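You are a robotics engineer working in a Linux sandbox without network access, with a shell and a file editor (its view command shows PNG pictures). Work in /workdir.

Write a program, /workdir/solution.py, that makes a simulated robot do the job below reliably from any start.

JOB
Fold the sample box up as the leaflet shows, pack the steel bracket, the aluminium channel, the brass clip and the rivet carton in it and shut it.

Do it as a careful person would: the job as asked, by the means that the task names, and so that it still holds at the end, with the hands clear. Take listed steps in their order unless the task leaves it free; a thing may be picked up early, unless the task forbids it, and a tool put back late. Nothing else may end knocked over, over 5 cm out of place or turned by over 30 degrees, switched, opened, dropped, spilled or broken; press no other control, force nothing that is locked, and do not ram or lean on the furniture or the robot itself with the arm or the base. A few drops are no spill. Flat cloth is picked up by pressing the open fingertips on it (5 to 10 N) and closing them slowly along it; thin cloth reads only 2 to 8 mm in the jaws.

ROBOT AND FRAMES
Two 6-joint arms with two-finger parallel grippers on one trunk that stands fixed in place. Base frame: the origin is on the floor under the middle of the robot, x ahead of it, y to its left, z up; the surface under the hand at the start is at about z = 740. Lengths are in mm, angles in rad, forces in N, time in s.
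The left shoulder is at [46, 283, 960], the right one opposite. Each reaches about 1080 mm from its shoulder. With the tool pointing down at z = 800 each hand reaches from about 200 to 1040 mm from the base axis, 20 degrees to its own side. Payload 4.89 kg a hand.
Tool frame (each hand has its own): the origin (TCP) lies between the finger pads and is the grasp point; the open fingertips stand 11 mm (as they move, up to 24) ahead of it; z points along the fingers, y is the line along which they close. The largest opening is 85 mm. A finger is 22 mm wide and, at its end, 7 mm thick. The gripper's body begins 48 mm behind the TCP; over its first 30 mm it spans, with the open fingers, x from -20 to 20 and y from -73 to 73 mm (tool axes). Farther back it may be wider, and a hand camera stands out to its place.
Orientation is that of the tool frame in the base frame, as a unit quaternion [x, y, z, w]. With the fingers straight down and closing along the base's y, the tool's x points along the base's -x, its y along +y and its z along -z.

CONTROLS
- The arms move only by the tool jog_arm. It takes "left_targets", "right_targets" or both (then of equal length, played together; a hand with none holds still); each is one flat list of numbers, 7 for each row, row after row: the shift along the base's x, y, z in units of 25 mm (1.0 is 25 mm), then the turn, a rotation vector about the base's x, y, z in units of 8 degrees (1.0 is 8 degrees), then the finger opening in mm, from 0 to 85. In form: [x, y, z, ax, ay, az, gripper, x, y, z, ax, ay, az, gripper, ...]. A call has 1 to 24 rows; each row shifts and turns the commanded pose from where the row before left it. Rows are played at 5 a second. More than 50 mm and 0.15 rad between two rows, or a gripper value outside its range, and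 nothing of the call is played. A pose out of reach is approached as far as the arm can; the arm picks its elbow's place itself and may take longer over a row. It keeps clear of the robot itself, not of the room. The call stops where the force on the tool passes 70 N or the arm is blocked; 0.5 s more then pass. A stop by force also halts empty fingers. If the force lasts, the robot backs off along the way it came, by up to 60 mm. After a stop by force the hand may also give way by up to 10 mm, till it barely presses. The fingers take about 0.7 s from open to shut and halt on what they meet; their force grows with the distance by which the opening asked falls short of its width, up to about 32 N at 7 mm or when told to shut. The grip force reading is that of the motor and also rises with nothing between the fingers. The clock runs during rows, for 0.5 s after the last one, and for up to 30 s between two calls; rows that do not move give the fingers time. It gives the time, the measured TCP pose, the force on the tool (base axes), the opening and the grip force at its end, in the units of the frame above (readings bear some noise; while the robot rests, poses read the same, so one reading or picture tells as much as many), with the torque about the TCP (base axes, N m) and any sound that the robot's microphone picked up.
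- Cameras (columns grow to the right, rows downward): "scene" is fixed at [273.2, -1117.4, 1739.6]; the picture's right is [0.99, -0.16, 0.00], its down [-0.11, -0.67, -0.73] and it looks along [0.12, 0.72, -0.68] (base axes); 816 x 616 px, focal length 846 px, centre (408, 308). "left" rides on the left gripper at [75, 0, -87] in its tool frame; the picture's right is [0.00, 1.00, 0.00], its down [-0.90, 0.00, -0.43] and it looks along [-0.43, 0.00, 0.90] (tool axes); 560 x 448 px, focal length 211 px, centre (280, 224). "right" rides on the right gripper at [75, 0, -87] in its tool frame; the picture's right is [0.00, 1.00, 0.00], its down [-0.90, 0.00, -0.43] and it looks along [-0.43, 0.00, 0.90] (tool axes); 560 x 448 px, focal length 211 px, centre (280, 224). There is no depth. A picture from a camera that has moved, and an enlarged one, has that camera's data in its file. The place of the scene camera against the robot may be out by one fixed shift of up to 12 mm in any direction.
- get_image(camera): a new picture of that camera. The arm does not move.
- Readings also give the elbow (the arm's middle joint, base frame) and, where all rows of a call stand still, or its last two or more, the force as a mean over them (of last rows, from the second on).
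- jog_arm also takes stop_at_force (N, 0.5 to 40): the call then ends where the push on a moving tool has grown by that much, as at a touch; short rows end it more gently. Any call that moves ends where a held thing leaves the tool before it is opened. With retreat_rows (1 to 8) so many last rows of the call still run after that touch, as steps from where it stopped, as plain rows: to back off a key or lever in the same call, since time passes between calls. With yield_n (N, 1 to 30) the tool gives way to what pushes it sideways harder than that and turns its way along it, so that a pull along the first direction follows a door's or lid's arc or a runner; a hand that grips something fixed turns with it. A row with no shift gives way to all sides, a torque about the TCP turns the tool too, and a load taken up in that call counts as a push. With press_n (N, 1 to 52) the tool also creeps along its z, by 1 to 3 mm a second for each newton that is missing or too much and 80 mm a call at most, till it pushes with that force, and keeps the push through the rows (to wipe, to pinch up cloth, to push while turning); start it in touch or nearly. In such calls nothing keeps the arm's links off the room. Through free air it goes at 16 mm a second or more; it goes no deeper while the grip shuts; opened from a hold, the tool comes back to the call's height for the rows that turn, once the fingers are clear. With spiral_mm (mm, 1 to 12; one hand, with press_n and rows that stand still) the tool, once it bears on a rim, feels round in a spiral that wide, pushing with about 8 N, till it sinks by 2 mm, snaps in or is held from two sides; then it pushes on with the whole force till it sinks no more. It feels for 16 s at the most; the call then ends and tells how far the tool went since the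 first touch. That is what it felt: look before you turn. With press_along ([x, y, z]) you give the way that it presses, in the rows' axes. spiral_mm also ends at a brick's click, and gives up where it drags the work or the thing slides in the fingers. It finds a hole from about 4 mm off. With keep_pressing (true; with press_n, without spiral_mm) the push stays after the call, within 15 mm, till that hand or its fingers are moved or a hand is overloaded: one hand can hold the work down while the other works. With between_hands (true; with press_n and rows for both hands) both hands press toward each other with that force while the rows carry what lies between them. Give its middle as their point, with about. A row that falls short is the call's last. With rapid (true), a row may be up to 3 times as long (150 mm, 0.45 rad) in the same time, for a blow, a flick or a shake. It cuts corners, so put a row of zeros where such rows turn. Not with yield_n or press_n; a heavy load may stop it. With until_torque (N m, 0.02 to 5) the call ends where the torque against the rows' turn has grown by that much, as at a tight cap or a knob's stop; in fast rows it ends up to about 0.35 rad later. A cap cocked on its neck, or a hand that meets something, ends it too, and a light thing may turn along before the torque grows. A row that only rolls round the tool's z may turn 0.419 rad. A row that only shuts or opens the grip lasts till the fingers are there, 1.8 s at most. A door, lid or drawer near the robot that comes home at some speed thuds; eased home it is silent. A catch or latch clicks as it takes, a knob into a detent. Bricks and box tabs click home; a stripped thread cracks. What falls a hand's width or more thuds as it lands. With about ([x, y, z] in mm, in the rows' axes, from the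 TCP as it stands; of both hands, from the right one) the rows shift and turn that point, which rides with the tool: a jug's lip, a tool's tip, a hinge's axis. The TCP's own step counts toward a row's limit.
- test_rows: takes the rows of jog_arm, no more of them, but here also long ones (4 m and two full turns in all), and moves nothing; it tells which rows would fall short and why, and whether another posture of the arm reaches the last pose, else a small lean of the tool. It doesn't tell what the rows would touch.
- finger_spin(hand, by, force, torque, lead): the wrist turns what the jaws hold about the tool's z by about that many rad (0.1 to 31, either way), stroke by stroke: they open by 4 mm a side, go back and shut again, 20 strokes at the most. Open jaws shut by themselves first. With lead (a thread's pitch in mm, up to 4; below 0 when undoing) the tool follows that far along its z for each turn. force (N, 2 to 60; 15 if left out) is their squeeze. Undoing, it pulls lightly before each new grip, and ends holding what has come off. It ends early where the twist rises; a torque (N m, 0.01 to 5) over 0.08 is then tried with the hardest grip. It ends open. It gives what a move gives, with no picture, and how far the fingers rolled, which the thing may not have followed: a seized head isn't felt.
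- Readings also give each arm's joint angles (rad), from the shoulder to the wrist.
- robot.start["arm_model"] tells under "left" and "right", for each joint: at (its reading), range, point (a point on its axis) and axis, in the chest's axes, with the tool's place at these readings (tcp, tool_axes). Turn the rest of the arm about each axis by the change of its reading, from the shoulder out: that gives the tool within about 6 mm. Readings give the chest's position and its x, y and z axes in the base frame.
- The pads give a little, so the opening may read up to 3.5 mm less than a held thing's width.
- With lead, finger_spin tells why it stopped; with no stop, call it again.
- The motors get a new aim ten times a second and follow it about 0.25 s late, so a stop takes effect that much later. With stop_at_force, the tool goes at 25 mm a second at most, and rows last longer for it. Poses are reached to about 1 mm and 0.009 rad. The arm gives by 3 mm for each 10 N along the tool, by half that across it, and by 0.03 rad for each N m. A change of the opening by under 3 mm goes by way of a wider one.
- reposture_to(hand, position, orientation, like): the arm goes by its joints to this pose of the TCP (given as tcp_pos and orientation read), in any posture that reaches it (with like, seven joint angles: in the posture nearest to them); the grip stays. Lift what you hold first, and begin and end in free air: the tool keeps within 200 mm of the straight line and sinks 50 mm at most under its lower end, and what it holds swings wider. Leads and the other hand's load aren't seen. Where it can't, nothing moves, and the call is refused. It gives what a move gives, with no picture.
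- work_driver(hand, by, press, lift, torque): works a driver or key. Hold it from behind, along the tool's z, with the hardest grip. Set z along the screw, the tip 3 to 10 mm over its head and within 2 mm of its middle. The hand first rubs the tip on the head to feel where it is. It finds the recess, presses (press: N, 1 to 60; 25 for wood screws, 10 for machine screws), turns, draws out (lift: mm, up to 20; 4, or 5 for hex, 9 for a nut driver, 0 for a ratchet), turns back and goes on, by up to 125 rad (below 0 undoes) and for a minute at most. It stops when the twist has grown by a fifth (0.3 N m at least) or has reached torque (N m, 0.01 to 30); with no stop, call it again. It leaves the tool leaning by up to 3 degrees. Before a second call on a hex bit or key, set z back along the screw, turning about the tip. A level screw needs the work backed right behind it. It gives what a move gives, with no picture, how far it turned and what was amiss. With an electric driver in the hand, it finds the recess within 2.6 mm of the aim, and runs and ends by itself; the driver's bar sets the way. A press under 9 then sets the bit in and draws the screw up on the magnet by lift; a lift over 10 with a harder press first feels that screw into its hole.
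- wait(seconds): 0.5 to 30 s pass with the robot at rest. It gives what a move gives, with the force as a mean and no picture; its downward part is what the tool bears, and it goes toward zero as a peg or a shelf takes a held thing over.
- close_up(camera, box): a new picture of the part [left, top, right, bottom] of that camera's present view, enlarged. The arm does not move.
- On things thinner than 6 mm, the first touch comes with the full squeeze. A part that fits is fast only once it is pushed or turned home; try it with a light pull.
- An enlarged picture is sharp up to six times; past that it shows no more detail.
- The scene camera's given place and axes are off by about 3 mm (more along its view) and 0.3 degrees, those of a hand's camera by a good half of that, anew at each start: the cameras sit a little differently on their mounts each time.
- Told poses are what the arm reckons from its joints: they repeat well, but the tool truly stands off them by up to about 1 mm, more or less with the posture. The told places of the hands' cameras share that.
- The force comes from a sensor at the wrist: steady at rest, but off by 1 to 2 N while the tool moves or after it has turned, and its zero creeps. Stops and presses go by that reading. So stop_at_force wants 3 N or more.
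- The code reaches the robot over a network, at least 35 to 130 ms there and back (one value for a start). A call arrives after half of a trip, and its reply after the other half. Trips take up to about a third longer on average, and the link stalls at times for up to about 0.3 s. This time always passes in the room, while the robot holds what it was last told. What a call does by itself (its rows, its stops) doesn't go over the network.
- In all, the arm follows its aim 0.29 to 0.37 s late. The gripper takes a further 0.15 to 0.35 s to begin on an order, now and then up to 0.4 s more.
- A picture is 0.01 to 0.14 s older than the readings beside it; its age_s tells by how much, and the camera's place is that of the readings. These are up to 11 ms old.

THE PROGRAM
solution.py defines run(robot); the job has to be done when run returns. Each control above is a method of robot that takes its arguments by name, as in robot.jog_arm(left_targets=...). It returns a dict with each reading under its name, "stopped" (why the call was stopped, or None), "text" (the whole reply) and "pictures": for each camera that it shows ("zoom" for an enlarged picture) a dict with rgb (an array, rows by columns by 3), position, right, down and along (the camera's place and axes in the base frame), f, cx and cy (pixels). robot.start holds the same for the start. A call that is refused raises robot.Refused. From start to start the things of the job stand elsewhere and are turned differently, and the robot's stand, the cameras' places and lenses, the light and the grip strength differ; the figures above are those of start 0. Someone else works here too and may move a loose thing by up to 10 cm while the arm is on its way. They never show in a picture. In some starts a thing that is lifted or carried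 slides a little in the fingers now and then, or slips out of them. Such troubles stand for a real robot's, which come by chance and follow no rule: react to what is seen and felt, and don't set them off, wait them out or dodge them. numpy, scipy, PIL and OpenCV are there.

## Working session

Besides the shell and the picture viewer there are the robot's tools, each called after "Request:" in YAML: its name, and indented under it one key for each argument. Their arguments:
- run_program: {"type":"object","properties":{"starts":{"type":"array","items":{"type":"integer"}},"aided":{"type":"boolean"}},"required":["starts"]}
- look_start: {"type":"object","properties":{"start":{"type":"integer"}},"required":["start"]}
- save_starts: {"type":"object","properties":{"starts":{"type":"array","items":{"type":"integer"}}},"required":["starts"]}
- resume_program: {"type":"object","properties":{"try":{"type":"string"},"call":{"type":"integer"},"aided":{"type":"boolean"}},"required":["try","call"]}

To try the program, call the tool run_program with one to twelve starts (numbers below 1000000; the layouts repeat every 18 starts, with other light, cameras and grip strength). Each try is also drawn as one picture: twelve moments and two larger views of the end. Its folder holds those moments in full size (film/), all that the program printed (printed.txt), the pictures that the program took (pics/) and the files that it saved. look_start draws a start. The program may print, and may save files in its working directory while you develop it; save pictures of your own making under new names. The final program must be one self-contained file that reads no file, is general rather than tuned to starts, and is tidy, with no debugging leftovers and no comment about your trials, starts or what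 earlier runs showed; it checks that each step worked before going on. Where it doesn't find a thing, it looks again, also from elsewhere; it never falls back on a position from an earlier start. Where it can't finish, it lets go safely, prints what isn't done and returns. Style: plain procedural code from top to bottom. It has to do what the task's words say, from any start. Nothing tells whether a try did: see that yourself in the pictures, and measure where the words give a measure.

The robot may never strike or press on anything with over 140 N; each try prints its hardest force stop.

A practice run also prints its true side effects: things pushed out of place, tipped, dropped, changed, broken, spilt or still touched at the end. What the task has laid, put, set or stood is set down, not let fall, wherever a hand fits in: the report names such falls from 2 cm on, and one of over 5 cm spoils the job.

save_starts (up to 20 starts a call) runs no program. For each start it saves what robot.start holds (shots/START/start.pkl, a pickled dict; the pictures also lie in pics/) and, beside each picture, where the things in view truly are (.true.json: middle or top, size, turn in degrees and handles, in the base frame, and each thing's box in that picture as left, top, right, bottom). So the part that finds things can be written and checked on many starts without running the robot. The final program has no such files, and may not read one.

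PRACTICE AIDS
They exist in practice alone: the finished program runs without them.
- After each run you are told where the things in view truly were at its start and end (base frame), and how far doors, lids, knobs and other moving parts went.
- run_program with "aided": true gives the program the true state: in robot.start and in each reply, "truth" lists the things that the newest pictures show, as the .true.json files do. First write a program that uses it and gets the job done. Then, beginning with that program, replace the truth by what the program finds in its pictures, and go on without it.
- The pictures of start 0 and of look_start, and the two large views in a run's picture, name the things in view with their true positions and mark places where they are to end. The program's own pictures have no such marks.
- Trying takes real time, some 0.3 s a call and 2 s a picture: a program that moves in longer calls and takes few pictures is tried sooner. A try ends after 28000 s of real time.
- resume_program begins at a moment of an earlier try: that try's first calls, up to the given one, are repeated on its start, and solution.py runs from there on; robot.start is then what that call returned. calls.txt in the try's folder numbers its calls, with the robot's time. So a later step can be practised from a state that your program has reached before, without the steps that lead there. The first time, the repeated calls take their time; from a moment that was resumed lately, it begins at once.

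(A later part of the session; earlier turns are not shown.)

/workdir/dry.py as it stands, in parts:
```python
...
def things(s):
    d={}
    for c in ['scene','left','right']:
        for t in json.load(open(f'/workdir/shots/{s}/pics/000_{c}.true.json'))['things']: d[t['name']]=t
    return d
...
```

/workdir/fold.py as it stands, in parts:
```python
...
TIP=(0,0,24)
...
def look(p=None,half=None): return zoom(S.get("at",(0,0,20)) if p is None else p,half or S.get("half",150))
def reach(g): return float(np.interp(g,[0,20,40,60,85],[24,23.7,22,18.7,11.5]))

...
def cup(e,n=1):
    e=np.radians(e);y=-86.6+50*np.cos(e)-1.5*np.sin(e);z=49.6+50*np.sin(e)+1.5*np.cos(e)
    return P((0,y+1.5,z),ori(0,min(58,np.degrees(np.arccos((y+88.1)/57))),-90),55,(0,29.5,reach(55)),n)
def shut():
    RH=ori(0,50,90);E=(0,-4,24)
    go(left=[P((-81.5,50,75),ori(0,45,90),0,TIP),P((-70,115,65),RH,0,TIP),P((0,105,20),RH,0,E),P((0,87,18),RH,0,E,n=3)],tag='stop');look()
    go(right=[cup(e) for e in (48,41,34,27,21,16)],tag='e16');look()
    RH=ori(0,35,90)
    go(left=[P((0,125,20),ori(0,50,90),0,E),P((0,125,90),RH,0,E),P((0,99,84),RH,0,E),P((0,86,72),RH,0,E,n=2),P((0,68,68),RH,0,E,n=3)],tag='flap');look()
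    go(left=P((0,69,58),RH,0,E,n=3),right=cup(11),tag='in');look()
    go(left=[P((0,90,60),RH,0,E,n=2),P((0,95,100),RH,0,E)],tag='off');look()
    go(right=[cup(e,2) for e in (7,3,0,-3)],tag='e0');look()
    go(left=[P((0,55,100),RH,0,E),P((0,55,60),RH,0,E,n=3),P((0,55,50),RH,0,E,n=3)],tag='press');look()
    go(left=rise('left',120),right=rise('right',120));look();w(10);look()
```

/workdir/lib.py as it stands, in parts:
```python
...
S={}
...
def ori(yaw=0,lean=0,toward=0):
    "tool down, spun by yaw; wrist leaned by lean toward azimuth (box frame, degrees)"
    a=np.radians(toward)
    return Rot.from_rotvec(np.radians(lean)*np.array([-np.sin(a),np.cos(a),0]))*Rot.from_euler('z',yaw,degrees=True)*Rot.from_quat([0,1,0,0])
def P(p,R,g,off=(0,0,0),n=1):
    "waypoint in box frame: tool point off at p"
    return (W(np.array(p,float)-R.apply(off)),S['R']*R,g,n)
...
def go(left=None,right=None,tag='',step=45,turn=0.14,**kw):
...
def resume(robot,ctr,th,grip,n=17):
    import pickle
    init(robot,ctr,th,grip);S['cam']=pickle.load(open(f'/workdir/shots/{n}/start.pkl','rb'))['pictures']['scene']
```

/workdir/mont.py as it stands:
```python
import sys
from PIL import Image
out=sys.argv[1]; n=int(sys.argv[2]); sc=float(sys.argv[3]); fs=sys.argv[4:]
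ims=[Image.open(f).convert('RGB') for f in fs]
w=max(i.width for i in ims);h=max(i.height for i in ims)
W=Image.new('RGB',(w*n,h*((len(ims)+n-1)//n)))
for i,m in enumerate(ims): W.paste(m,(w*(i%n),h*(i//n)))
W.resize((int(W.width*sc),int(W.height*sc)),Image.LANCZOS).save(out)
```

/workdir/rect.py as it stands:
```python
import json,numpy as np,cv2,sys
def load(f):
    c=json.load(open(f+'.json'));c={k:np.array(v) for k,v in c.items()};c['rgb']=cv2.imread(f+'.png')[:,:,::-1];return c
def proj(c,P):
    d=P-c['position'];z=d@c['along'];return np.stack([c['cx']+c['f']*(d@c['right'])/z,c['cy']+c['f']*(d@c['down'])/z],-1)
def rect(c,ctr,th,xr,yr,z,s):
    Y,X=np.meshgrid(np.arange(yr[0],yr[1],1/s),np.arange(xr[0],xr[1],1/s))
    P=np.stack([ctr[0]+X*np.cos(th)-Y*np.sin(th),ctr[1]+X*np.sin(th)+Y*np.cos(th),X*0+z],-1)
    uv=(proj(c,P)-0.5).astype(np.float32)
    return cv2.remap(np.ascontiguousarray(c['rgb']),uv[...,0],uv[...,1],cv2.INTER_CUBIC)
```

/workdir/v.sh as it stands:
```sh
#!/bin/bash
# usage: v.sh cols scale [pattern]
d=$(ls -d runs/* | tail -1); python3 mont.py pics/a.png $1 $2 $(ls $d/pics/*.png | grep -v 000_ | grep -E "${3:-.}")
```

Request:
resume_program:
  try: "030_start17"
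  call: 156
  aided: true

```text
start 17: the program ran to its end; ended at 317 s after 30 calls; force stops 0; side effects: sample box lid is still touched; picture: runs/031_start17/film.png
truly, at the start (base frame, mm): sample box middle [482.0, -190.0, 741.0], turned -179.0 degrees; steel bracket middle [505.0, 73.0, 749.0], turned -89.0 degrees; sample box inside top [482.0, -192.0, 743.0], turned -179.0 degrees; aluminium channel middle [327.0, 33.0, 749.0], turned 9.0 degrees; brass clip middle [500.0, 164.0, 749.0], turned -98.0 degrees; rivet carton middle [412.0, 135.0, 749.0], turned 113.0 degrees; sample box left lid wing middle [581.0, -408.0, 741.0], turned to 0.0 degrees (shut 90.0, open 0.0); sample box left back ear middle [589.0, -299.0, 741.0], turned to 0.0 degrees (shut 90.0, open 0.0); sample box lid middle [485.0, -406.0, 741.0], turned to 0.0 degrees (shut 90.0, open 0.0); sample box back wall middle [483.0, -301.0, 741.0], turned to -0.0 degrees (shut 90.0, open 0.0); sample box lid flap middle [486.0, -507.0, 741.0], turned to 0.0 degrees (shut 90.0, open 0.0); sample box left side middle [588.0, -189.0, 741.0], turned to 0.0 degrees (shut 90.0, open 0.0); sample box right lid wing middle [389.0, -411.0, 741.0], turned to 0.0 degrees (shut 90.0, open 0.0); sample box right back ear middle [378.0, -302.0, 741.0], turned to 0.0 degrees (shut 90.0, open 0.0); box leaflet middle [837.0, -92.0, 873.0], turned -89.0 degrees; sample box inner wall middle [480.0, -25.0, 741.0], turned to 0.0 degrees (shut 90.0, open 0.0)
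truly, at the end (base frame, mm): sample box middle [515.0, -95.0, 756.0], turned 180.0 degrees; steel bracket middle [546.0, -34.0, 757.0], turned -180.0 degrees; aluminium channel middle [478.0, -41.0, 758.0], turned 88.0 degrees; brass clip middle [521.0, 10.0, 749.0], turned 180.0 degrees; rivet carton middle [412.0, 135.0, 749.0], turned 113.0 degrees; sample box lid middle [514.0, -207.0, 897.0], turned to 15.0 degrees (shut 90.0, open 0.0); sample box right lid wing middle [440.0, -189.0, 902.0], turned to 97.0 degrees (shut 90.0, open 0.0); sample box right back ear middle [461.0, -171.0, 793.0], turned to 94.5 degrees (shut 90.0, open 0.0); sample box right side middle [434.0, -91.0, 780.0], turned to 91.5 degrees (shut 90.0, open 0.0); sample box back wall middle [514.0, -189.0, 794.0], turned to 58.6 degrees (shut 90.0, open 0.0); sample box left lid wing middle [589.0, -189.0, 902.0], turned to 98.7 degrees (shut 90.0, open 0.0); sample box lid flap middle [514.0, -202.0, 992.0], turned to 52.8 degrees (shut 90.0, open 0.0); sample box left back ear middle [569.0, -171.0, 794.0], turned to 94.4 degrees (shut 90.0, open 0.0); sample box wall top middle [515.0, -5.0, 789.0], turned to 92.7 degrees (shut 90.0, open 0.0); sample box left side middle [596.0, -91.0, 780.0], turned to 90.8 degrees (shut 90.0, open 0.0); sample box inner wall middle [515.0, -13.0, 766.0], turned to 86.4 degrees (shut 90.0, open 0.0)
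truly, parts that move: sample box left lid wing turns from 90 (shut) to 0 (open) degrees: 0 at the start, 0 to 98.9 on the way, 98.7 at the end; sample box left back ear turns from 90 (shut) to 0 (open) degrees: 0 at the start, 0 to 94.6 on the way, 94.4 at the end; sample box lid turns from 90 (shut) to 0 (open) degrees: 0 at the start, -1.2 to 33.9 on the way, 15 at the end; sample box back wall turns from 90 (shut) to 0 (open) degrees: -0 at the start, -0 to 90.7 on the way, 58.6 at the end; sample box lid flap turns from 90 (shut) to 0 (open) degrees: 0 at the start, 0 to 53.4 on the way, 52.8 at the end; sample box left side turns from 90 (shut) to 0 (open) degrees: 0 at the start, 0 to 90.8 on the way, 90.8 at the end; sample box right lid wing turns from 90 (shut) to 0 (open) degrees: 0 at the start, 0 to 97.2 on the way, 97 at the end; sample box right back ear turns from 90 (shut) to 0 (open) degrees: 0 at the start, 0 to 94.7 on the way, 94.5 at the end
hold t274/3 l p(-81.7,36.8,68.4) e(-0.2,-0.1,10.4) a1.0 F(-3.5,-1.3,22.5) g0.0
pinch t279/12 r p(-0.2,-320.9,32.4) e(-0.2,-0.0,0.5) a0.2 F(-1.6,0.2,3.8) g2.8
60 t282/20 r p(-0.4,-176.9,219.9) e(-0.4,0.5,0.4) a0.2 F(5.2,0.8,3.7) g2.8
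   T  box(1.0,-1.0,2.0) yaw-179.0 tilt0; lid flap=50; right side=92; wall top=93; inner wall=86; front wall=89; lid=10; right lid wing=97; left lid wing=99; right back ear=95; back wall=52; left side=91;
free t284/27 r p(-0.8,-279.3,190.2) e(-0.8,0.4,0.6) a0.4 F(2.3,1.4,3.5) g26.0
   T  box(1.0,-0.0,1.0) yaw-178.0 tilt0; lid flap=52; lid=-1; back wall=14;
30 t287/33 r p(-0.6,-273.7,106.6) e(-0.6,0.5,0.7) a0.2 F(-2.7,0.2,2.2) g0.0
   T  box(1.0,-0.0,2.0) yaw-178.0 tilt0; lid flap=53; lid=3; back wall=31;
88 t289/37 r p(-0.4,-124.5,86.9) e(-0.4,-0.2,1.0) a0.3 F(-2.8,-1.2,4.1) g55.6
   T  box(1.0,-0.0,1.0) yaw-178.0 tilt0; lid=9; back wall=84; left back ear=95;
e55 t291/41 r p(-0.6,-90.0,77.4) e(-0.6,-0.2,0.7) a0.2 F(-1.9,-2.8,4.5) g55.6
   T  box(1.0,-0.0,1.0) yaw-178.0 tilt0; back wall=91; lid=34;
stop t294/48 l p(0.9,115.9,53.0) e(0.9,8.0,22.6) a2.1 F(-7.0,20.4,58.9) g0.0
   T  box(31.3,56.3,1.0) yaw-179.0 tilt0; front wall=91; lid=16; back wall=68;
e16 t296/53 r p(-1.2,-72.8,68.4) e(-1.2,-0.0,1.7) a0.3 F(-0.1,-0.2,4.8) g55.6
   T  box(31.3,56.3,1.0) yaw-179.0 tilt0; back wall=83; lid=18;
flap t298/58 l p(-0.9,85.2,85.6) e(-0.9,0.2,0.2) a0.2 F(-1.3,-1.6,-1.0) g0.0
   T  box(32.9,78.2,23.0) yaw-179.0 tilt15; back wall=50; lid=11; front wall=89;
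in t300/62 l p(-1.0,86.1,75.7) e(-1.0,0.1,0.3) a0.1 F(-2.0,-2.0,-0.6) g0.0 r p(-0.4,-71.6,64.4) e(-0.4,-0.1,0.4) a0.1 F(0.3,0.4,3.8) g55.6
   T  box(32.9,78.2,20.0) yaw-179.0 tilt12; back wall=55;
off t301/66 l p(-1.1,112.1,117.4) e(-1.1,0.0,0.0) a0.2 F(-2.1,-2.6,-1.5) g0.0
   T  box(32.9,79.2,19.0) yaw-179.0 tilt12;
e0 t303/71 r p(-0.2,-70.3,53.9) e(-0.2,-0.2,0.4) a0.4 F(0.5,0.1,3.4) g55.6
   T  box(34.0,85.2,13.0) yaw-180.0 tilt8; back wall=57; lid=12;
press t305/75 l p(-0.4,71.6,67.7) e(-0.4,-0.4,0.3) a0.1 F(-1.8,-2.3,-0.8) g0.0
   T  box(34.0,86.2,13.0) yaw-180.0 tilt7;
 t306/79 l p(-0.5,71.5,140.1) e(-0.5,-0.5,0.4) a0.2 F(-1.8,-2.2,-1.1) g0.0 r p(-0.2,-70.3,142.2) e(-0.2,-0.2,0.5) a0.2 F(0.9,0.9,2.5) g55.6
   T  box(34.1,88.2,17.0) yaw180.0 tilt10; lid=15;
w t317/94 l p(-0.3,71.5,140.1) e(-0.3,-0.5,0.4) a0.2 F(-2.2,-2.2,-1.6) g0.0 r p(-0.3,-70.2,142.4) e(-0.3,-0.1,0.7) a0.2 F(0.9,0.7,3.1) g55.6
   T  box(34.1,88.2,16.0) yaw180.0 tilt10; back wall=59;
```

```bash
cd /workdir && ./v.sh 4 0.42; head -c 1000 runs/031*/printed.txt;sed -n '156,$p' runs/031*/calls.txt | tr '\n' ';' | sed 's/ s jog_arm//g'
```

```text
hold t274/3 l p(-81.7,36.8,68.4) e(-0.2,-0.1,10.4) a1.0 F(-3.5,-1.3,22.5) g0.0
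pinch t279/12 r p(-0.2,-320.9,32.4) e(-0.2,-0.0,0.5) a0.2 F(-1.6,0.2,3.8) g2.8
60 t282/20 r p(-0.4,-176.9,219.9) e(-0.4,0.5,0.4) a0.2 F(5.2,0.8,3.7) g2.8
   T  box(1.0,-1.0,2.0) yaw-179.0 tilt0; lid flap=50; right side=92; wall top=93; inner wall=86; front wall=89; lid=10; right lid wing=97; left lid wing=99; right back ear=95; back wall=52; left side=91;
free t284/27 r p(-0.8,-279.3,190.2) e(-0.8,0.4,0.6) a0.4 F(2.3,1.4,3.5) g26.0
   T  box(1.0,-0.0,1.0) yaw-178.0 tilt0; lid flap=52; lid=-1; back wall=14;
30 t287/33 r p(-0.6,-273.7,106.6) e(-0.6,0.5,0.7) a0.2 F(-2.7,0.2,2.2) g0.0
   T  box(1.0,-0.0,2.0) yaw-178.0 tilt0; lid flap=53; lid=3; back wall=31;
88 t289/37 r p(-0.4,-124.5,86.9) e(-0.4,-0.2,1.0) a0.3 F(-2.8,-1.2,4.1) g55.6
   T  box(1.0,-0.0,1.0) yaw-178.0 tilt0; lid=9; back wall=84; left back ear=95;
e55 t291/41 r p(-0.6,-90.0,77.4) e(-0.6,-0.2,0.7) a0.2 F(-1.9,-2.8,4.5) g55.6
   T  box(1.0,-0.0,1.0156 271.4;157 274.0;158 278.9;159 281.5;160 281.6 s close_up;161 284.5;162 284.5 s close_up;163 287.2;164 287.3 s close_up;165 289.4;166 289.4 s close_up;167 291.1;168 291.2 s close_up;169 293.6;170 293.7 s close_up;171 295.6;172 295.6 s close_up;173 298.1;174 298.2 s close_up;175 299.5;176 299.5 s close_up;177 300.8;178 300.9 s close_up;179 303.1;180 303.2 s close_up;181 305.3;182 305.3 s close_up;183 306.4;184 306.5 s close_up;185 317.0 s wait;186 317.1 s close_up;
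```

View /workdir/pics/a.png

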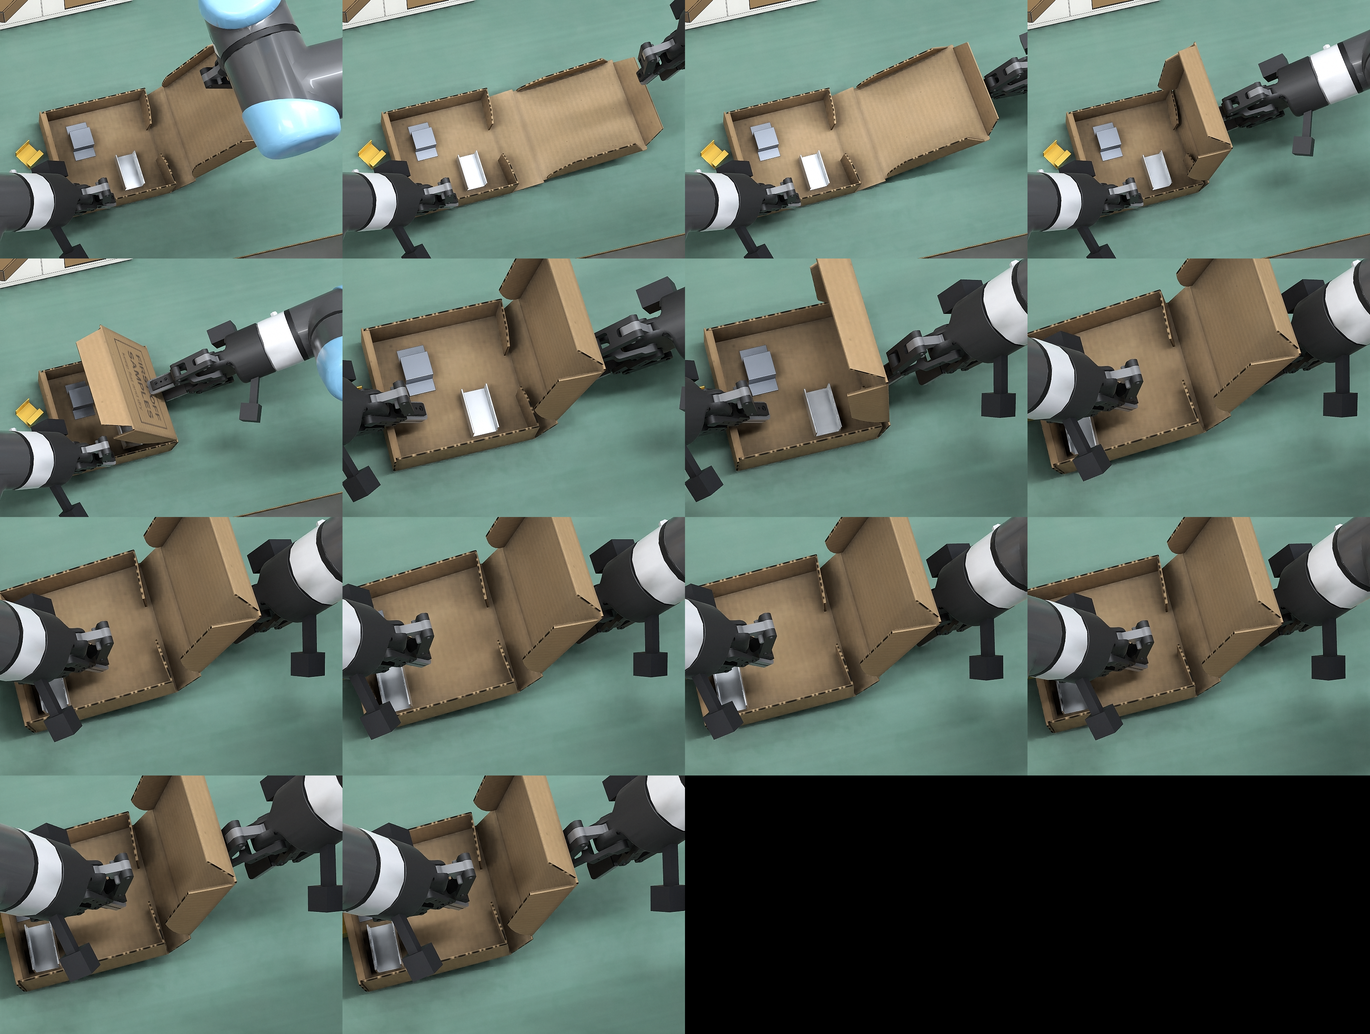

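```bash
cd /workdir && python3 - <<'E'
s=open('fold.py').read()
a=s.index("def shut():");b=s.index("    RH=ori(0,35,90)\n    go(left=[P((0,125,20)")
s=s[:a]+'''def behind(a,r,lean=58,g=55,n=1):
    a=np.radians(a);return P((0,-86.6-r*np.cos(a)-1.5*np.sin(a),1.5+r*np.sin(a)),ori(0,lean,-90),g,(0,g/2+3,reach(g)),n)
def shut():
    RH=ori(0,58,90);E=(0,-4,24)
    go(right=[cup(70),cup(90)]+[behind(a,100) for a in (75,60,45)],tag='slack')
    go(left=[P((-81.5,20,60),ori(0,45,90),0,TIP,2),P((-81.5,40,80),ori(0,45,90),0,TIP),P((-70,115,70),RH,0,TIP),P((0,105,38),RH,0,E),P((0,88.5,36),RH,0,E,n=3)],tag='stop');look()
    go(right=[behind(a,100) for a in (55,65,75,85)]+[cup(e) for e in (90,80,70,62,55)],tag='e55');look()
    go(right=[cup(e) for e in (48,41,34,27,21,16)],tag='e16');look()
'''+s[b:]
s=s.replace("P((0,125,20),ori(0,50,90),0,E),P((0,125,90),RH,0,E)","P((0,125,36),ori(0,58,90),0,E,2),P((0,125,90),RH,0,E)")
open('fold.py','w').write(s)
E
cat > solution.py <<'E'
import sys; sys.path.insert(0,'/workdir')
from fold import *
def run(robot):
    resume(robot,(484,-184),1.6,(0,55));S['left']['p']=S['left']['p']-(0,0,10.4)
    S['at']=(0,0,50);S['half']=130;shut()
E
python3 dry.py 17
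```

```text
17 t 32 calls 10
```

Request:
resume_program:
  try: "031_start17"
  call: 167
  aided: true

```text
start 17: the program ran to its end; ended at 323 s after 22 calls; force stops 0; side effects: none; picture: runs/032_start17/film.png
truly, at the start (base frame, mm): sample box middle [482.0, -190.0, 741.0], turned -179.0 degrees; steel bracket middle [505.0, 73.0, 749.0], turned -89.0 degrees; sample box inside top [482.0, -192.0, 743.0], turned -179.0 degrees; aluminium channel middle [327.0, 33.0, 749.0], turned 9.0 degrees; brass clip middle [500.0, 164.0, 749.0], turned -98.0 degrees; rivet carton middle [412.0, 135.0, 749.0], turned 113.0 degrees; sample box left lid wing middle [581.0, -408.0, 741.0], turned to 0.0 degrees (shut 90.0, open 0.0); sample box left back ear middle [589.0, -299.0, 741.0], turned to 0.0 degrees (shut 90.0, open 0.0); sample box lid middle [485.0, -406.0, 741.0], turned to 0.0 degrees (shut 90.0, open 0.0); sample box back wall middle [483.0, -301.0, 741.0], turned to -0.0 degrees (shut 90.0, open 0.0); sample box lid flap middle [486.0, -507.0, 741.0], turned to 0.0 degrees (shut 90.0, open 0.0); sample box left side middle [588.0, -189.0, 741.0], turned to 0.0 degrees (shut 90.0, open 0.0); sample box right lid wing middle [389.0, -411.0, 741.0], turned to 0.0 degrees (shut 90.0, open 0.0); sample box right back ear middle [378.0, -302.0, 741.0], turned to 0.0 degrees (shut 90.0, open 0.0); box leaflet middle [837.0, -92.0, 873.0], turned -89.0 degrees; sample box inner wall middle [480.0, -25.0, 741.0], turned to 0.0 degrees (shut 90.0, open 0.0)
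truly, at the end (base frame, mm): sample box middle [484.0, -182.0, 741.0], turned -178.0 degrees; steel bracket middle [517.0, -149.0, 752.0], turned -178.0 degrees; sample box inside top [484.0, -184.0, 743.0], turned -178.0 degrees; aluminium channel middle [450.0, -212.0, 752.0], turned 92.0 degrees; brass clip middle [512.0, -67.0, 749.0], turned -147.0 degrees; rivet carton middle [412.0, 135.0, 749.0], turned 113.0 degrees; sample box wall top middle [481.0, -98.0, 789.0], turned to 93.1 degrees (shut 90.0, open 0.0); sample box lid middle [484.0, -189.0, 787.0], turned to 94.2 degrees (shut 90.0, open 0.0); sample box inner wall middle [481.0, -102.0, 765.0], turned to 86.1 degrees (shut 90.0, open 0.0); sample box lid flap middle [481.0, -107.0, 765.0], turned to 85.4 degrees (shut 90.0, open 0.0); sample box front wall middle [481.0, -95.0, 766.0], turned to 89.4 degrees (shut 90.0, open 0.0); sample box back wall middle [487.0, -269.0, 766.0], turned to 87.5 degrees (shut 90.0, open 0.0); sample box right front ear middle [429.0, -100.0, 765.0], turned to 89.6 degrees (shut 90.0, open 0.0); sample box left back ear middle [541.0, -263.0, 765.0], turned to 89.5 degrees (shut 90.0, open 0.0); sample box right back ear middle [433.0, -267.0, 765.0], turned to 89.5 degrees (shut 90.0, open 0.0); sample box left lid wing middle [558.0, -184.0, 768.0], turned to 98.2 degrees (shut 90.0, open 0.0)
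truly, parts that move: sample box left lid wing turns from 90 (shut) to 0 (open) degrees: 0 at the start, 0 to 98.9 on the way, 98.2 at the end; sample box left back ear turns from 90 (shut) to 0 (open) degrees: 0 at the start, 0 to 94.6 on the way, 89.5 at the end; sample box lid turns from 90 (shut) to 0 (open) degrees: 0 at the start, -1.2 to 94.2 on the way, 94.2 at the end; sample box back wall turns from 90 (shut) to 0 (open) degrees: -0 at the start, -0 to 90.7 on the way, 87.5 at the end; sample box lid flap turns from 90 (shut) to 0 (open) degrees: 0 at the start, 0 to 116.3 on the way, 85.4 at the end; sample box left side turns from 90 (shut) to 0 (open) degrees: 0 at the start, 0 to 90.8 on the way, 90.8 at the end; sample box right lid wing turns from 90 (shut) to 0 (open) degrees: 0 at the start, 0 to 97.2 on the way, 96.5 at the end; sample box right back ear turns from 90 (shut) to 0 (open) degrees: 0 at the start, 0 to 94.7 on the way, 89.5 at the end
slack t293/4 r p(0.4,-190.6,56.9) e(0.4,0.5,0.2) a0.2 F(-2.3,1.2,3.9) g55.6
stop t295/8 l p(0.0,111.2,45.8) e(0.0,0.3,0.5) a1.1 F(-2.0,-1.3,-0.2) g0.0
   T  box(-1.0,1.0,1.0) yaw-178.0 tilt0; wall top=93; front wall=89; inner wall=86; lid=13; right front ear=90; back wall=43; left lid wing=99; right lid wing=97; left back ear=95; right back ear=95;
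e55 t298/13 r p(0.4,-89.5,76.7) e(0.4,0.3,-0.0) a0.3 F(-2.8,-2.2,3.7) g55.6
   T  box(-1.0,1.0,1.0) yaw-178.0 tilt0; back wall=91; lid=34; left side=91;
e16 t300/17 r p(0.3,-72.2,68.1) e(0.3,0.5,1.4) a0.2 F(-0.4,-0.6,5.3) g55.6
   T  box(-1.0,1.0,1.0) yaw-178.0 tilt0; lid flap=53; lid=72;
flap t304/23 l p(-0.3,86.2,85.8) e(-0.3,1.2,0.4) a1.2 F(-1.7,1.8,-0.2) g0.0
   T  box(-0.9,2.0,1.0) yaw-178.0 tilt0; lid flap=111; back wall=86; lid=76; left back ear=91; right back ear=92;
in t305/26 l p(-0.4,87.5,76.3) e(-0.4,1.5,0.9) a1.1 F(-1.7,1.6,-0.9) g0.0 r p(0.6,-72.2,66.4) e(0.6,-0.7,2.4) a0.5 F(-0.7,-4.3,9.9) g56.8
   T  box(0.0,1.0,1.0) yaw-178.0 tilt0; lid=80; left back ear=90; right back ear=90;
off t306/30 l p(-0.4,112.3,118.0) e(-0.4,0.2,0.6) a1.1 F(-1.7,-2.4,-1.0) g0.0
   T  box(0.1,2.0,1.0) yaw-178.0 tilt0; back wall=87; lid flap=92;
   ! stopped in row 5 (right hand): the held thing left the tool
e0 t309/35 r p(0.8,-69.7,54.5) e(0.8,0.4,1.0) a0.6 F(0.3,1.7,6.3) g55.6
   T  box(0.1,3.0,1.0) yaw-178.0 tilt0; lid=94; lid flap=86;
press t312/39 l p(0.2,71.7,67.7) e(0.2,-0.3,0.3) a0.2 F(-2.1,-2.2,-0.1) g0.0
   T  box(0.1,2.0,1.0) yaw-178.0 tilt0;
 t313/41 l p(-0.1,72.0,140.2) e(-0.1,-0.0,0.5) a0.2 F(-2.6,-2.1,-1.2) g0.0 r p(0.6,-70.4,142.2) e(0.6,-0.3,0.5) a0.2 F(0.8,0.8,3.0) g55.2
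   T  box(0.1,2.0,1.0) yaw-178.0 tilt0;
w t323/48 l p(0.1,72.0,140.0) e(0.1,-0.0,0.3) a0.2 F(-2.1,-2.4,-1.5) g0.0 r p(0.4,-70.0,142.5) e(0.4,0.1,0.8) a0.1 F(0.7,1.5,3.9) g55.2
   T  box(0.1,2.0,1.0) yaw-178.0 tilt0;
```

```bash
cd /workdir && ./v.sh 4 0.42; sed -n '167,$p' runs/032*/calls.txt | tr '\n' ';' | sed 's/ s jog_arm//g'
```

```text
167 291.1;168 292.8;169 295.4;170 295.5 s close_up;171 298.0;172 298.0 s close_up;173 299.9;174 300.0 s close_up;175 303.6;176 303.7 s close_up;177 305.0;178 305.0 s close_up;179 306.3;180 306.4 s close_up;181 307.9;182 309.3;183 309.4 s close_up;184 311.5;185 311.5 s close_up;186 312.6;187 312.7 s close_up;188 323.2 s wait;189 323.3 s close_up;
```

View /workdir/pics/a.png

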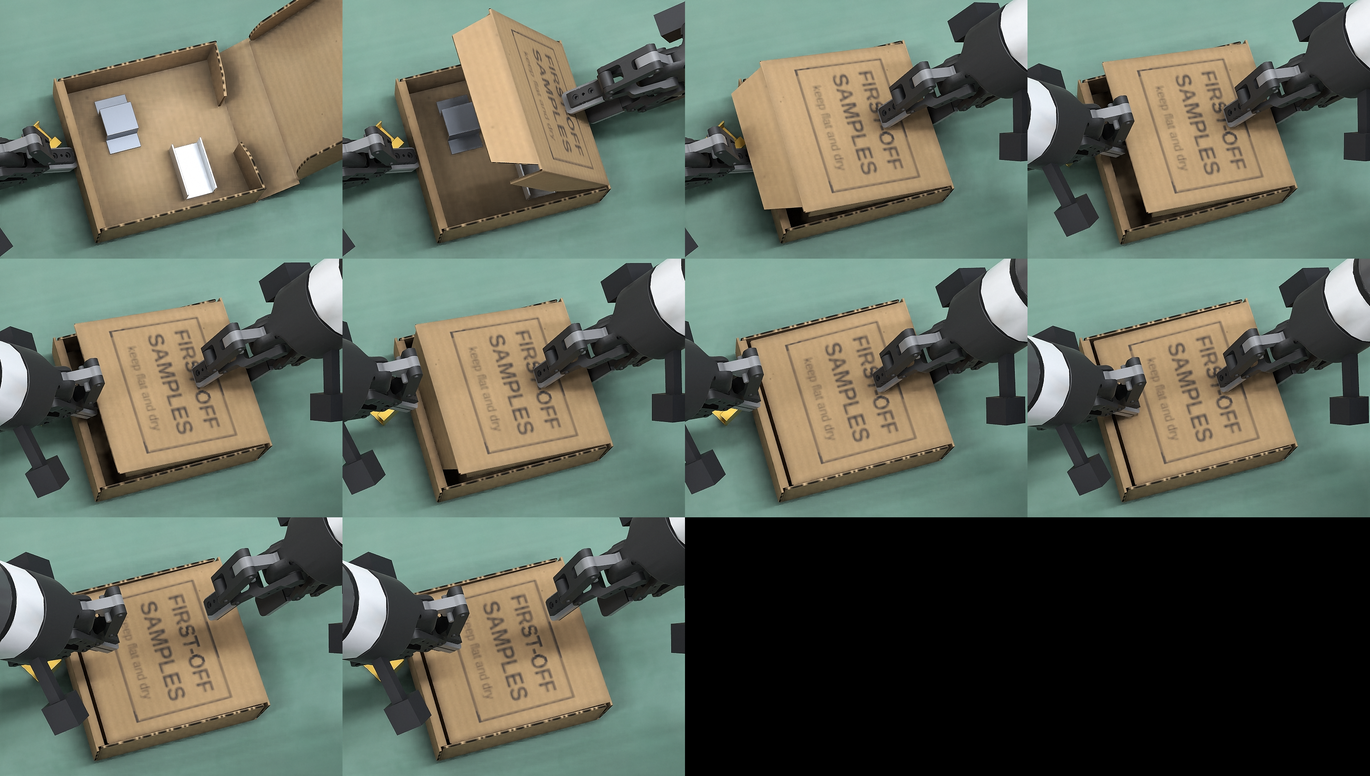

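```bash
cd /workdir && cp fold.py fold_v1.py && cat > t.py <<'E'
from rect import *
from dry import things
ims=[]
for n in range(18):
    c=load(f'shots/{n}/pics/000_scene')
    im=rect(c,(0,0),0,(100,1000),(-750,550),741,0.27)[::-1,::-1].copy()
    cv2.putText(im,str(n),(4,18),0,.6,(255,255,0),2)
    for y in (-400,0,400): cv2.circle(im,(int((550-y)*.27),int((1000-480)*.27)),2,(255,0,255),-1)
    ims.append(im)
cv2.imwrite('pics/a.png',np.vstack([np.hstack((ims+[ims[0]*0]*2)[i:i+4]) for i in range(0,18,4)])[:,:,::-1])
E
python3 t.py
```

```text
(no output)
```

View /workdir/pics/a.png

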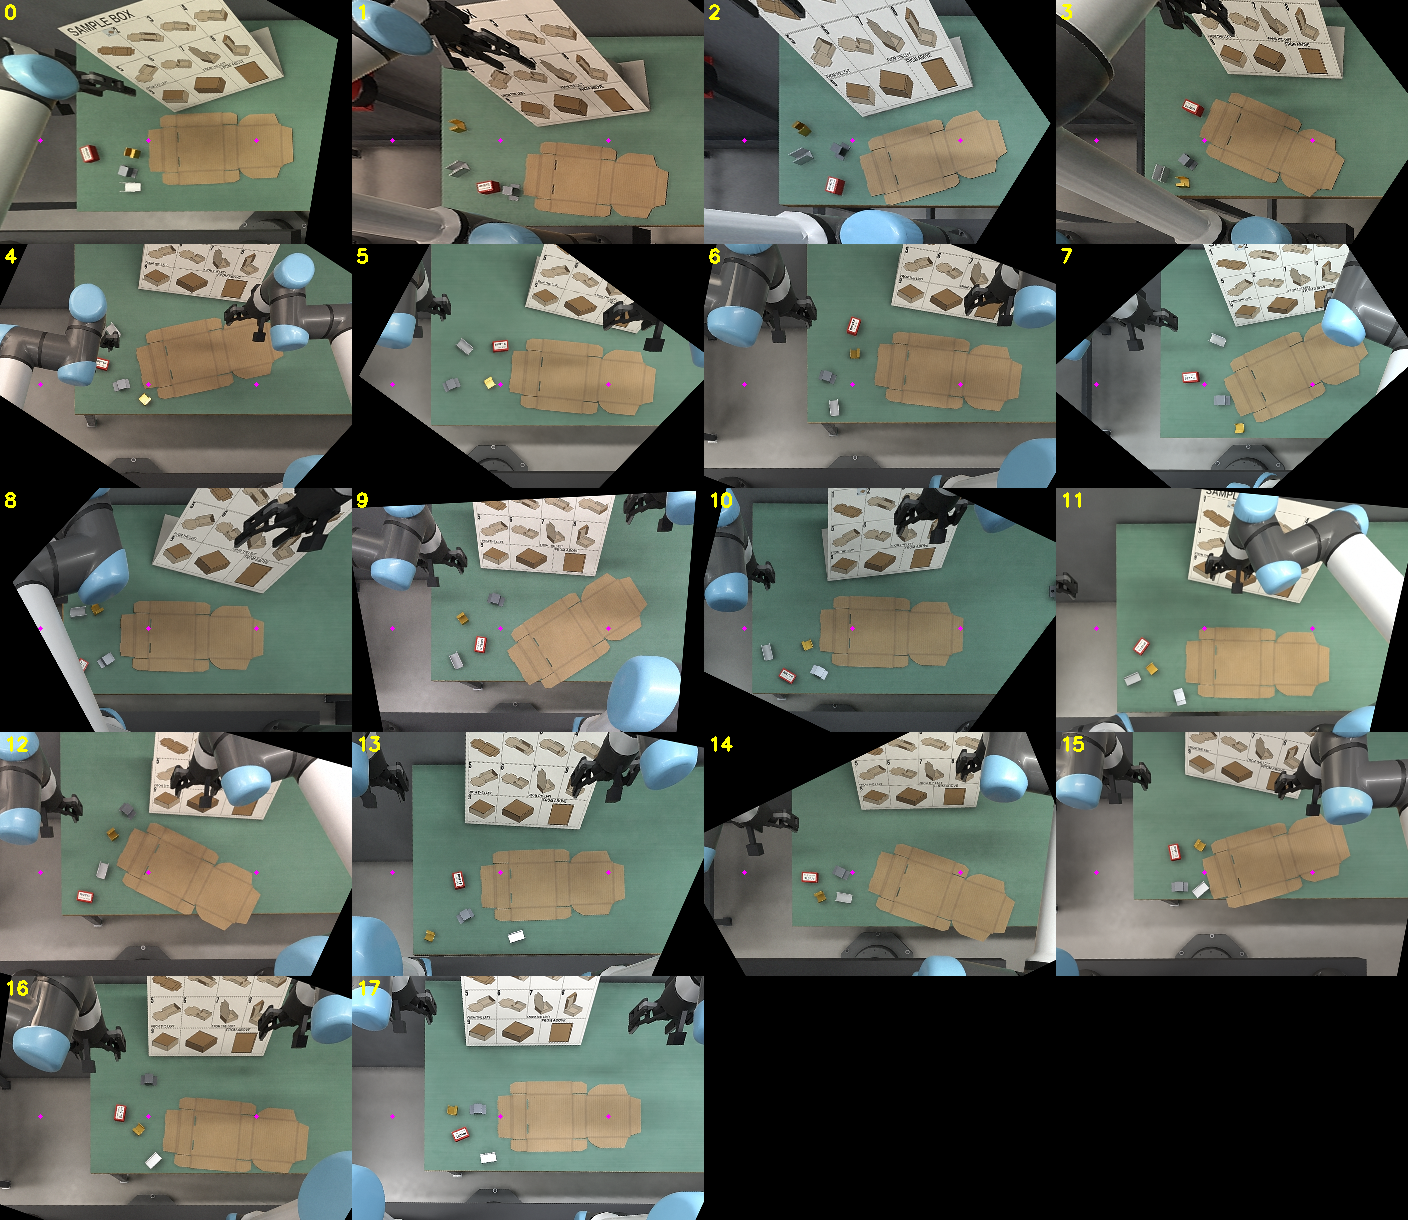

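```bash
cd /workdir && cat > t.py <<'E'
from rect import *
from dry import things
from scipy.spatial.transform import Rotation as Rot
def chroma(rgb):
    L=np.log(cv2.GaussianBlur(rgb.astype(np.float32),(0,0),.7)+4);return np.dstack([L[...,0]-L[...,1],L[...,2]-L[...,1]])
im=np.full((700,1400,3),255,np.uint8)
def dot(v,col,k): 
    for a,b in v: cv2.circle(im,(int(k*700+250+a*330),int(200-b*330)),1,col,-1)
rng=np.random.default_rng(0)
for n in range(18):
    T=things(n);b=T['sample box'];R=Rot.from_euler('z',b['yaw']-180,degrees=True);s=f'{n}'
    for cam in ('scene','left','right'):
        c=load(f'shots/{n}/pics/000_{cam}');ch=chroma(c['rgb']);H,W=ch.shape[:2]
        g=(ch[...,0]<-.15)&(ch[...,1]<.02)&(c['rgb'][...,1]>50);m=np.median(ch[g],0)
        def samp(P):
            uv=proj(c,P).astype(int);ok=(uv>=0).all(1)&(uv[:,0]<W)&(uv[:,1]<H);uv=uv[ok];uv=uv[c['rgb'][uv[:,1],uv[:,0]].max(1)>45];return ch[uv[:,1],uv[:,0]]
        card=samp(R.apply(rng.uniform([-70,-290,1],[70,70,2],(60,3)))+b['centre'])
        v=ch[g][rng.integers(0,g.sum(),150)]
        for k in (0,1):
            o=(m-(-.38,-.12))*k
            dot(v-o,(0,160,0),k);dot(card-o,(30,80,140),k)
            for name,col in (('steel bracket',(200,0,0)),('aluminium channel',(200,200,0)),('brass clip',(0,200,255)),('rivet carton',(200,0,255))):
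                if name in T: dot(samp(rng.uniform([-12,-12,0],[12,12,1],(25,3))+T[name]['centre'])-o,col,k)
        s+=f" | t{m.round(2)} c{np.median(card,0).round(2) if len(card) else ''}"
    if n%3==0: print(s)
for k in (0,1):
    for a in np.arange(-.5,1.3,.25): cv2.line(im,(int(k*700+250+a*330),0),(int(k*700+250+a*330),700),(0,0,0) if a==0 else (210,210,210))
for b in np.arange(-1.5,.6,.25): cv2.line(im,(0,int(200-b*330)),(1400,int(200-b*330)),(0,0,0) if b==0 else (210,210,210))
cv2.imwrite('pics/a.png',im)
E
python3 t.py
```

```text
0 | t[-0.23 -0.22] c[ 0.19 -0.38] | t[-0.21 -0.14] c[ 0.18 -0.32] | t[-0.23 -0.15] c[ 0.18 -0.31]
3 | t[-0.23 -0.18] c[ 0.19 -0.33] | t[-0.21 -0.19] c | t[-0.18 -0.21] c[ 0.24 -0.36]
6 | t[-0.25 -0.13] c[ 0.18 -0.29] | t[-0.31 -0.11] c[ 0.11 -0.26] | t[-0.17 -0.18] c[ 0.27 -0.34]
9 | t[-0.22 -0.1 ] c[ 0.18 -0.25] | t[-0.22 -0.1 ] c[ 0.17 -0.24] | t[-0.24 -0.08] c[ 0.16 -0.23]
12 | t[-0.2  -0.15] c[ 0.21 -0.31] | t[-0.22 -0.15] c[ 0.18 -0.31] | t[-0.21 -0.19] c[ 0.2  -0.35]
15 | t[-0.22 -0.14] c[ 0.18 -0.29] | t[-0.22 -0.13] c[ 0.16 -0.28] | t[-0.19 -0.16] c[ 0.22 -0.32]
```

View /workdir/pics/a.png

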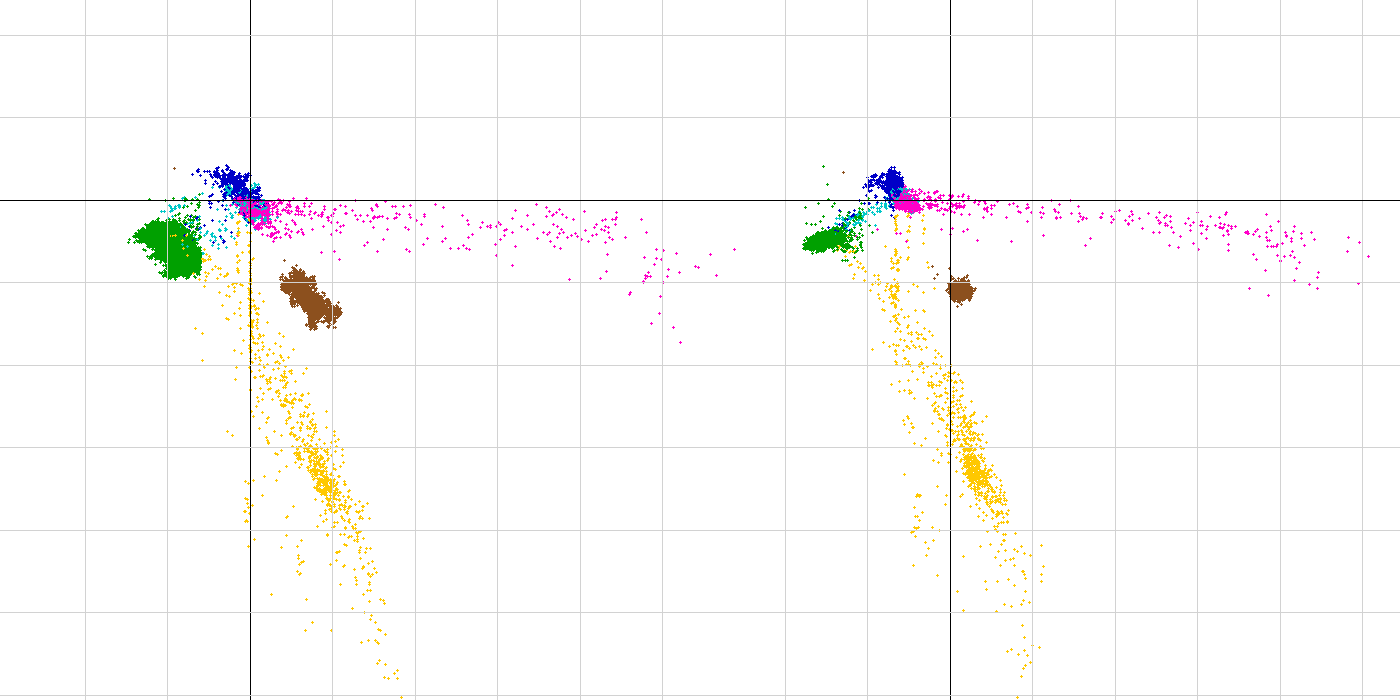

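Request:
save_starts:
  starts: [18,19,20,21,22,23,24,25,26,27,28,29,30,31,32,33,34,35]

```text
shots/18: start.pkl, pics/000_scene.true.json, pics/000_right.true.json, pics/000_left.true.json
shots/19: start.pkl, pics/000_scene.true.json, pics/000_right.true.json, pics/000_left.true.json
shots/20: start.pkl, pics/000_scene.true.json, pics/000_right.true.json, pics/000_left.true.json
shots/21: start.pkl, pics/000_scene.true.json, pics/000_right.true.json, pics/000_left.true.json
shots/22: start.pkl, pics/000_scene.true.json, pics/000_right.true.json, pics/000_left.true.json
shots/23: start.pkl, pics/000_scene.true.json, pics/000_right.true.json, pics/000_left.true.json
shots/24: start.pkl, pics/000_scene.true.json, pics/000_right.true.json, pics/000_left.true.json
shots/25: start.pkl, pics/000_scene.true.json, pics/000_right.true.json, pics/000_left.true.json
shots/26: start.pkl, pics/000_scene.true.json, pics/000_right.true.json, pics/000_left.true.json
shots/27: start.pkl, pics/000_scene.true.json, pics/000_right.true.json, pics/000_left.true.json
shots/28: start.pkl, pics/000_scene.true.json, pics/000_right.true.json, pics/000_left.true.json
shots/29: start.pkl, pics/000_scene.true.json, pics/000_right.true.json, pics/000_left.true.json
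shots/30: start.pkl, pics/000_scene.true.json, pics/000_right.true.json, pics/000_left.true.json
shots/31: start.pkl, pics/000_scene.true.json, pics/000_right.true.json, pics/000_left.true.json
shots/32: start.pkl, pics/000_scene.true.json, pics/000_right.true.json, pics/000_left.true.json
shots/33: start.pkl, pics/000_scene.true.json, pics/000_right.true.json, pics/000_left.true.json
shots/34: start.pkl, pics/000_scene.true.json, pics/000_right.true.json, pics/000_left.true.json
shots/35: start.pkl, pics/000_scene.true.json, pics/000_right.true.json, pics/000_left.true.json
```

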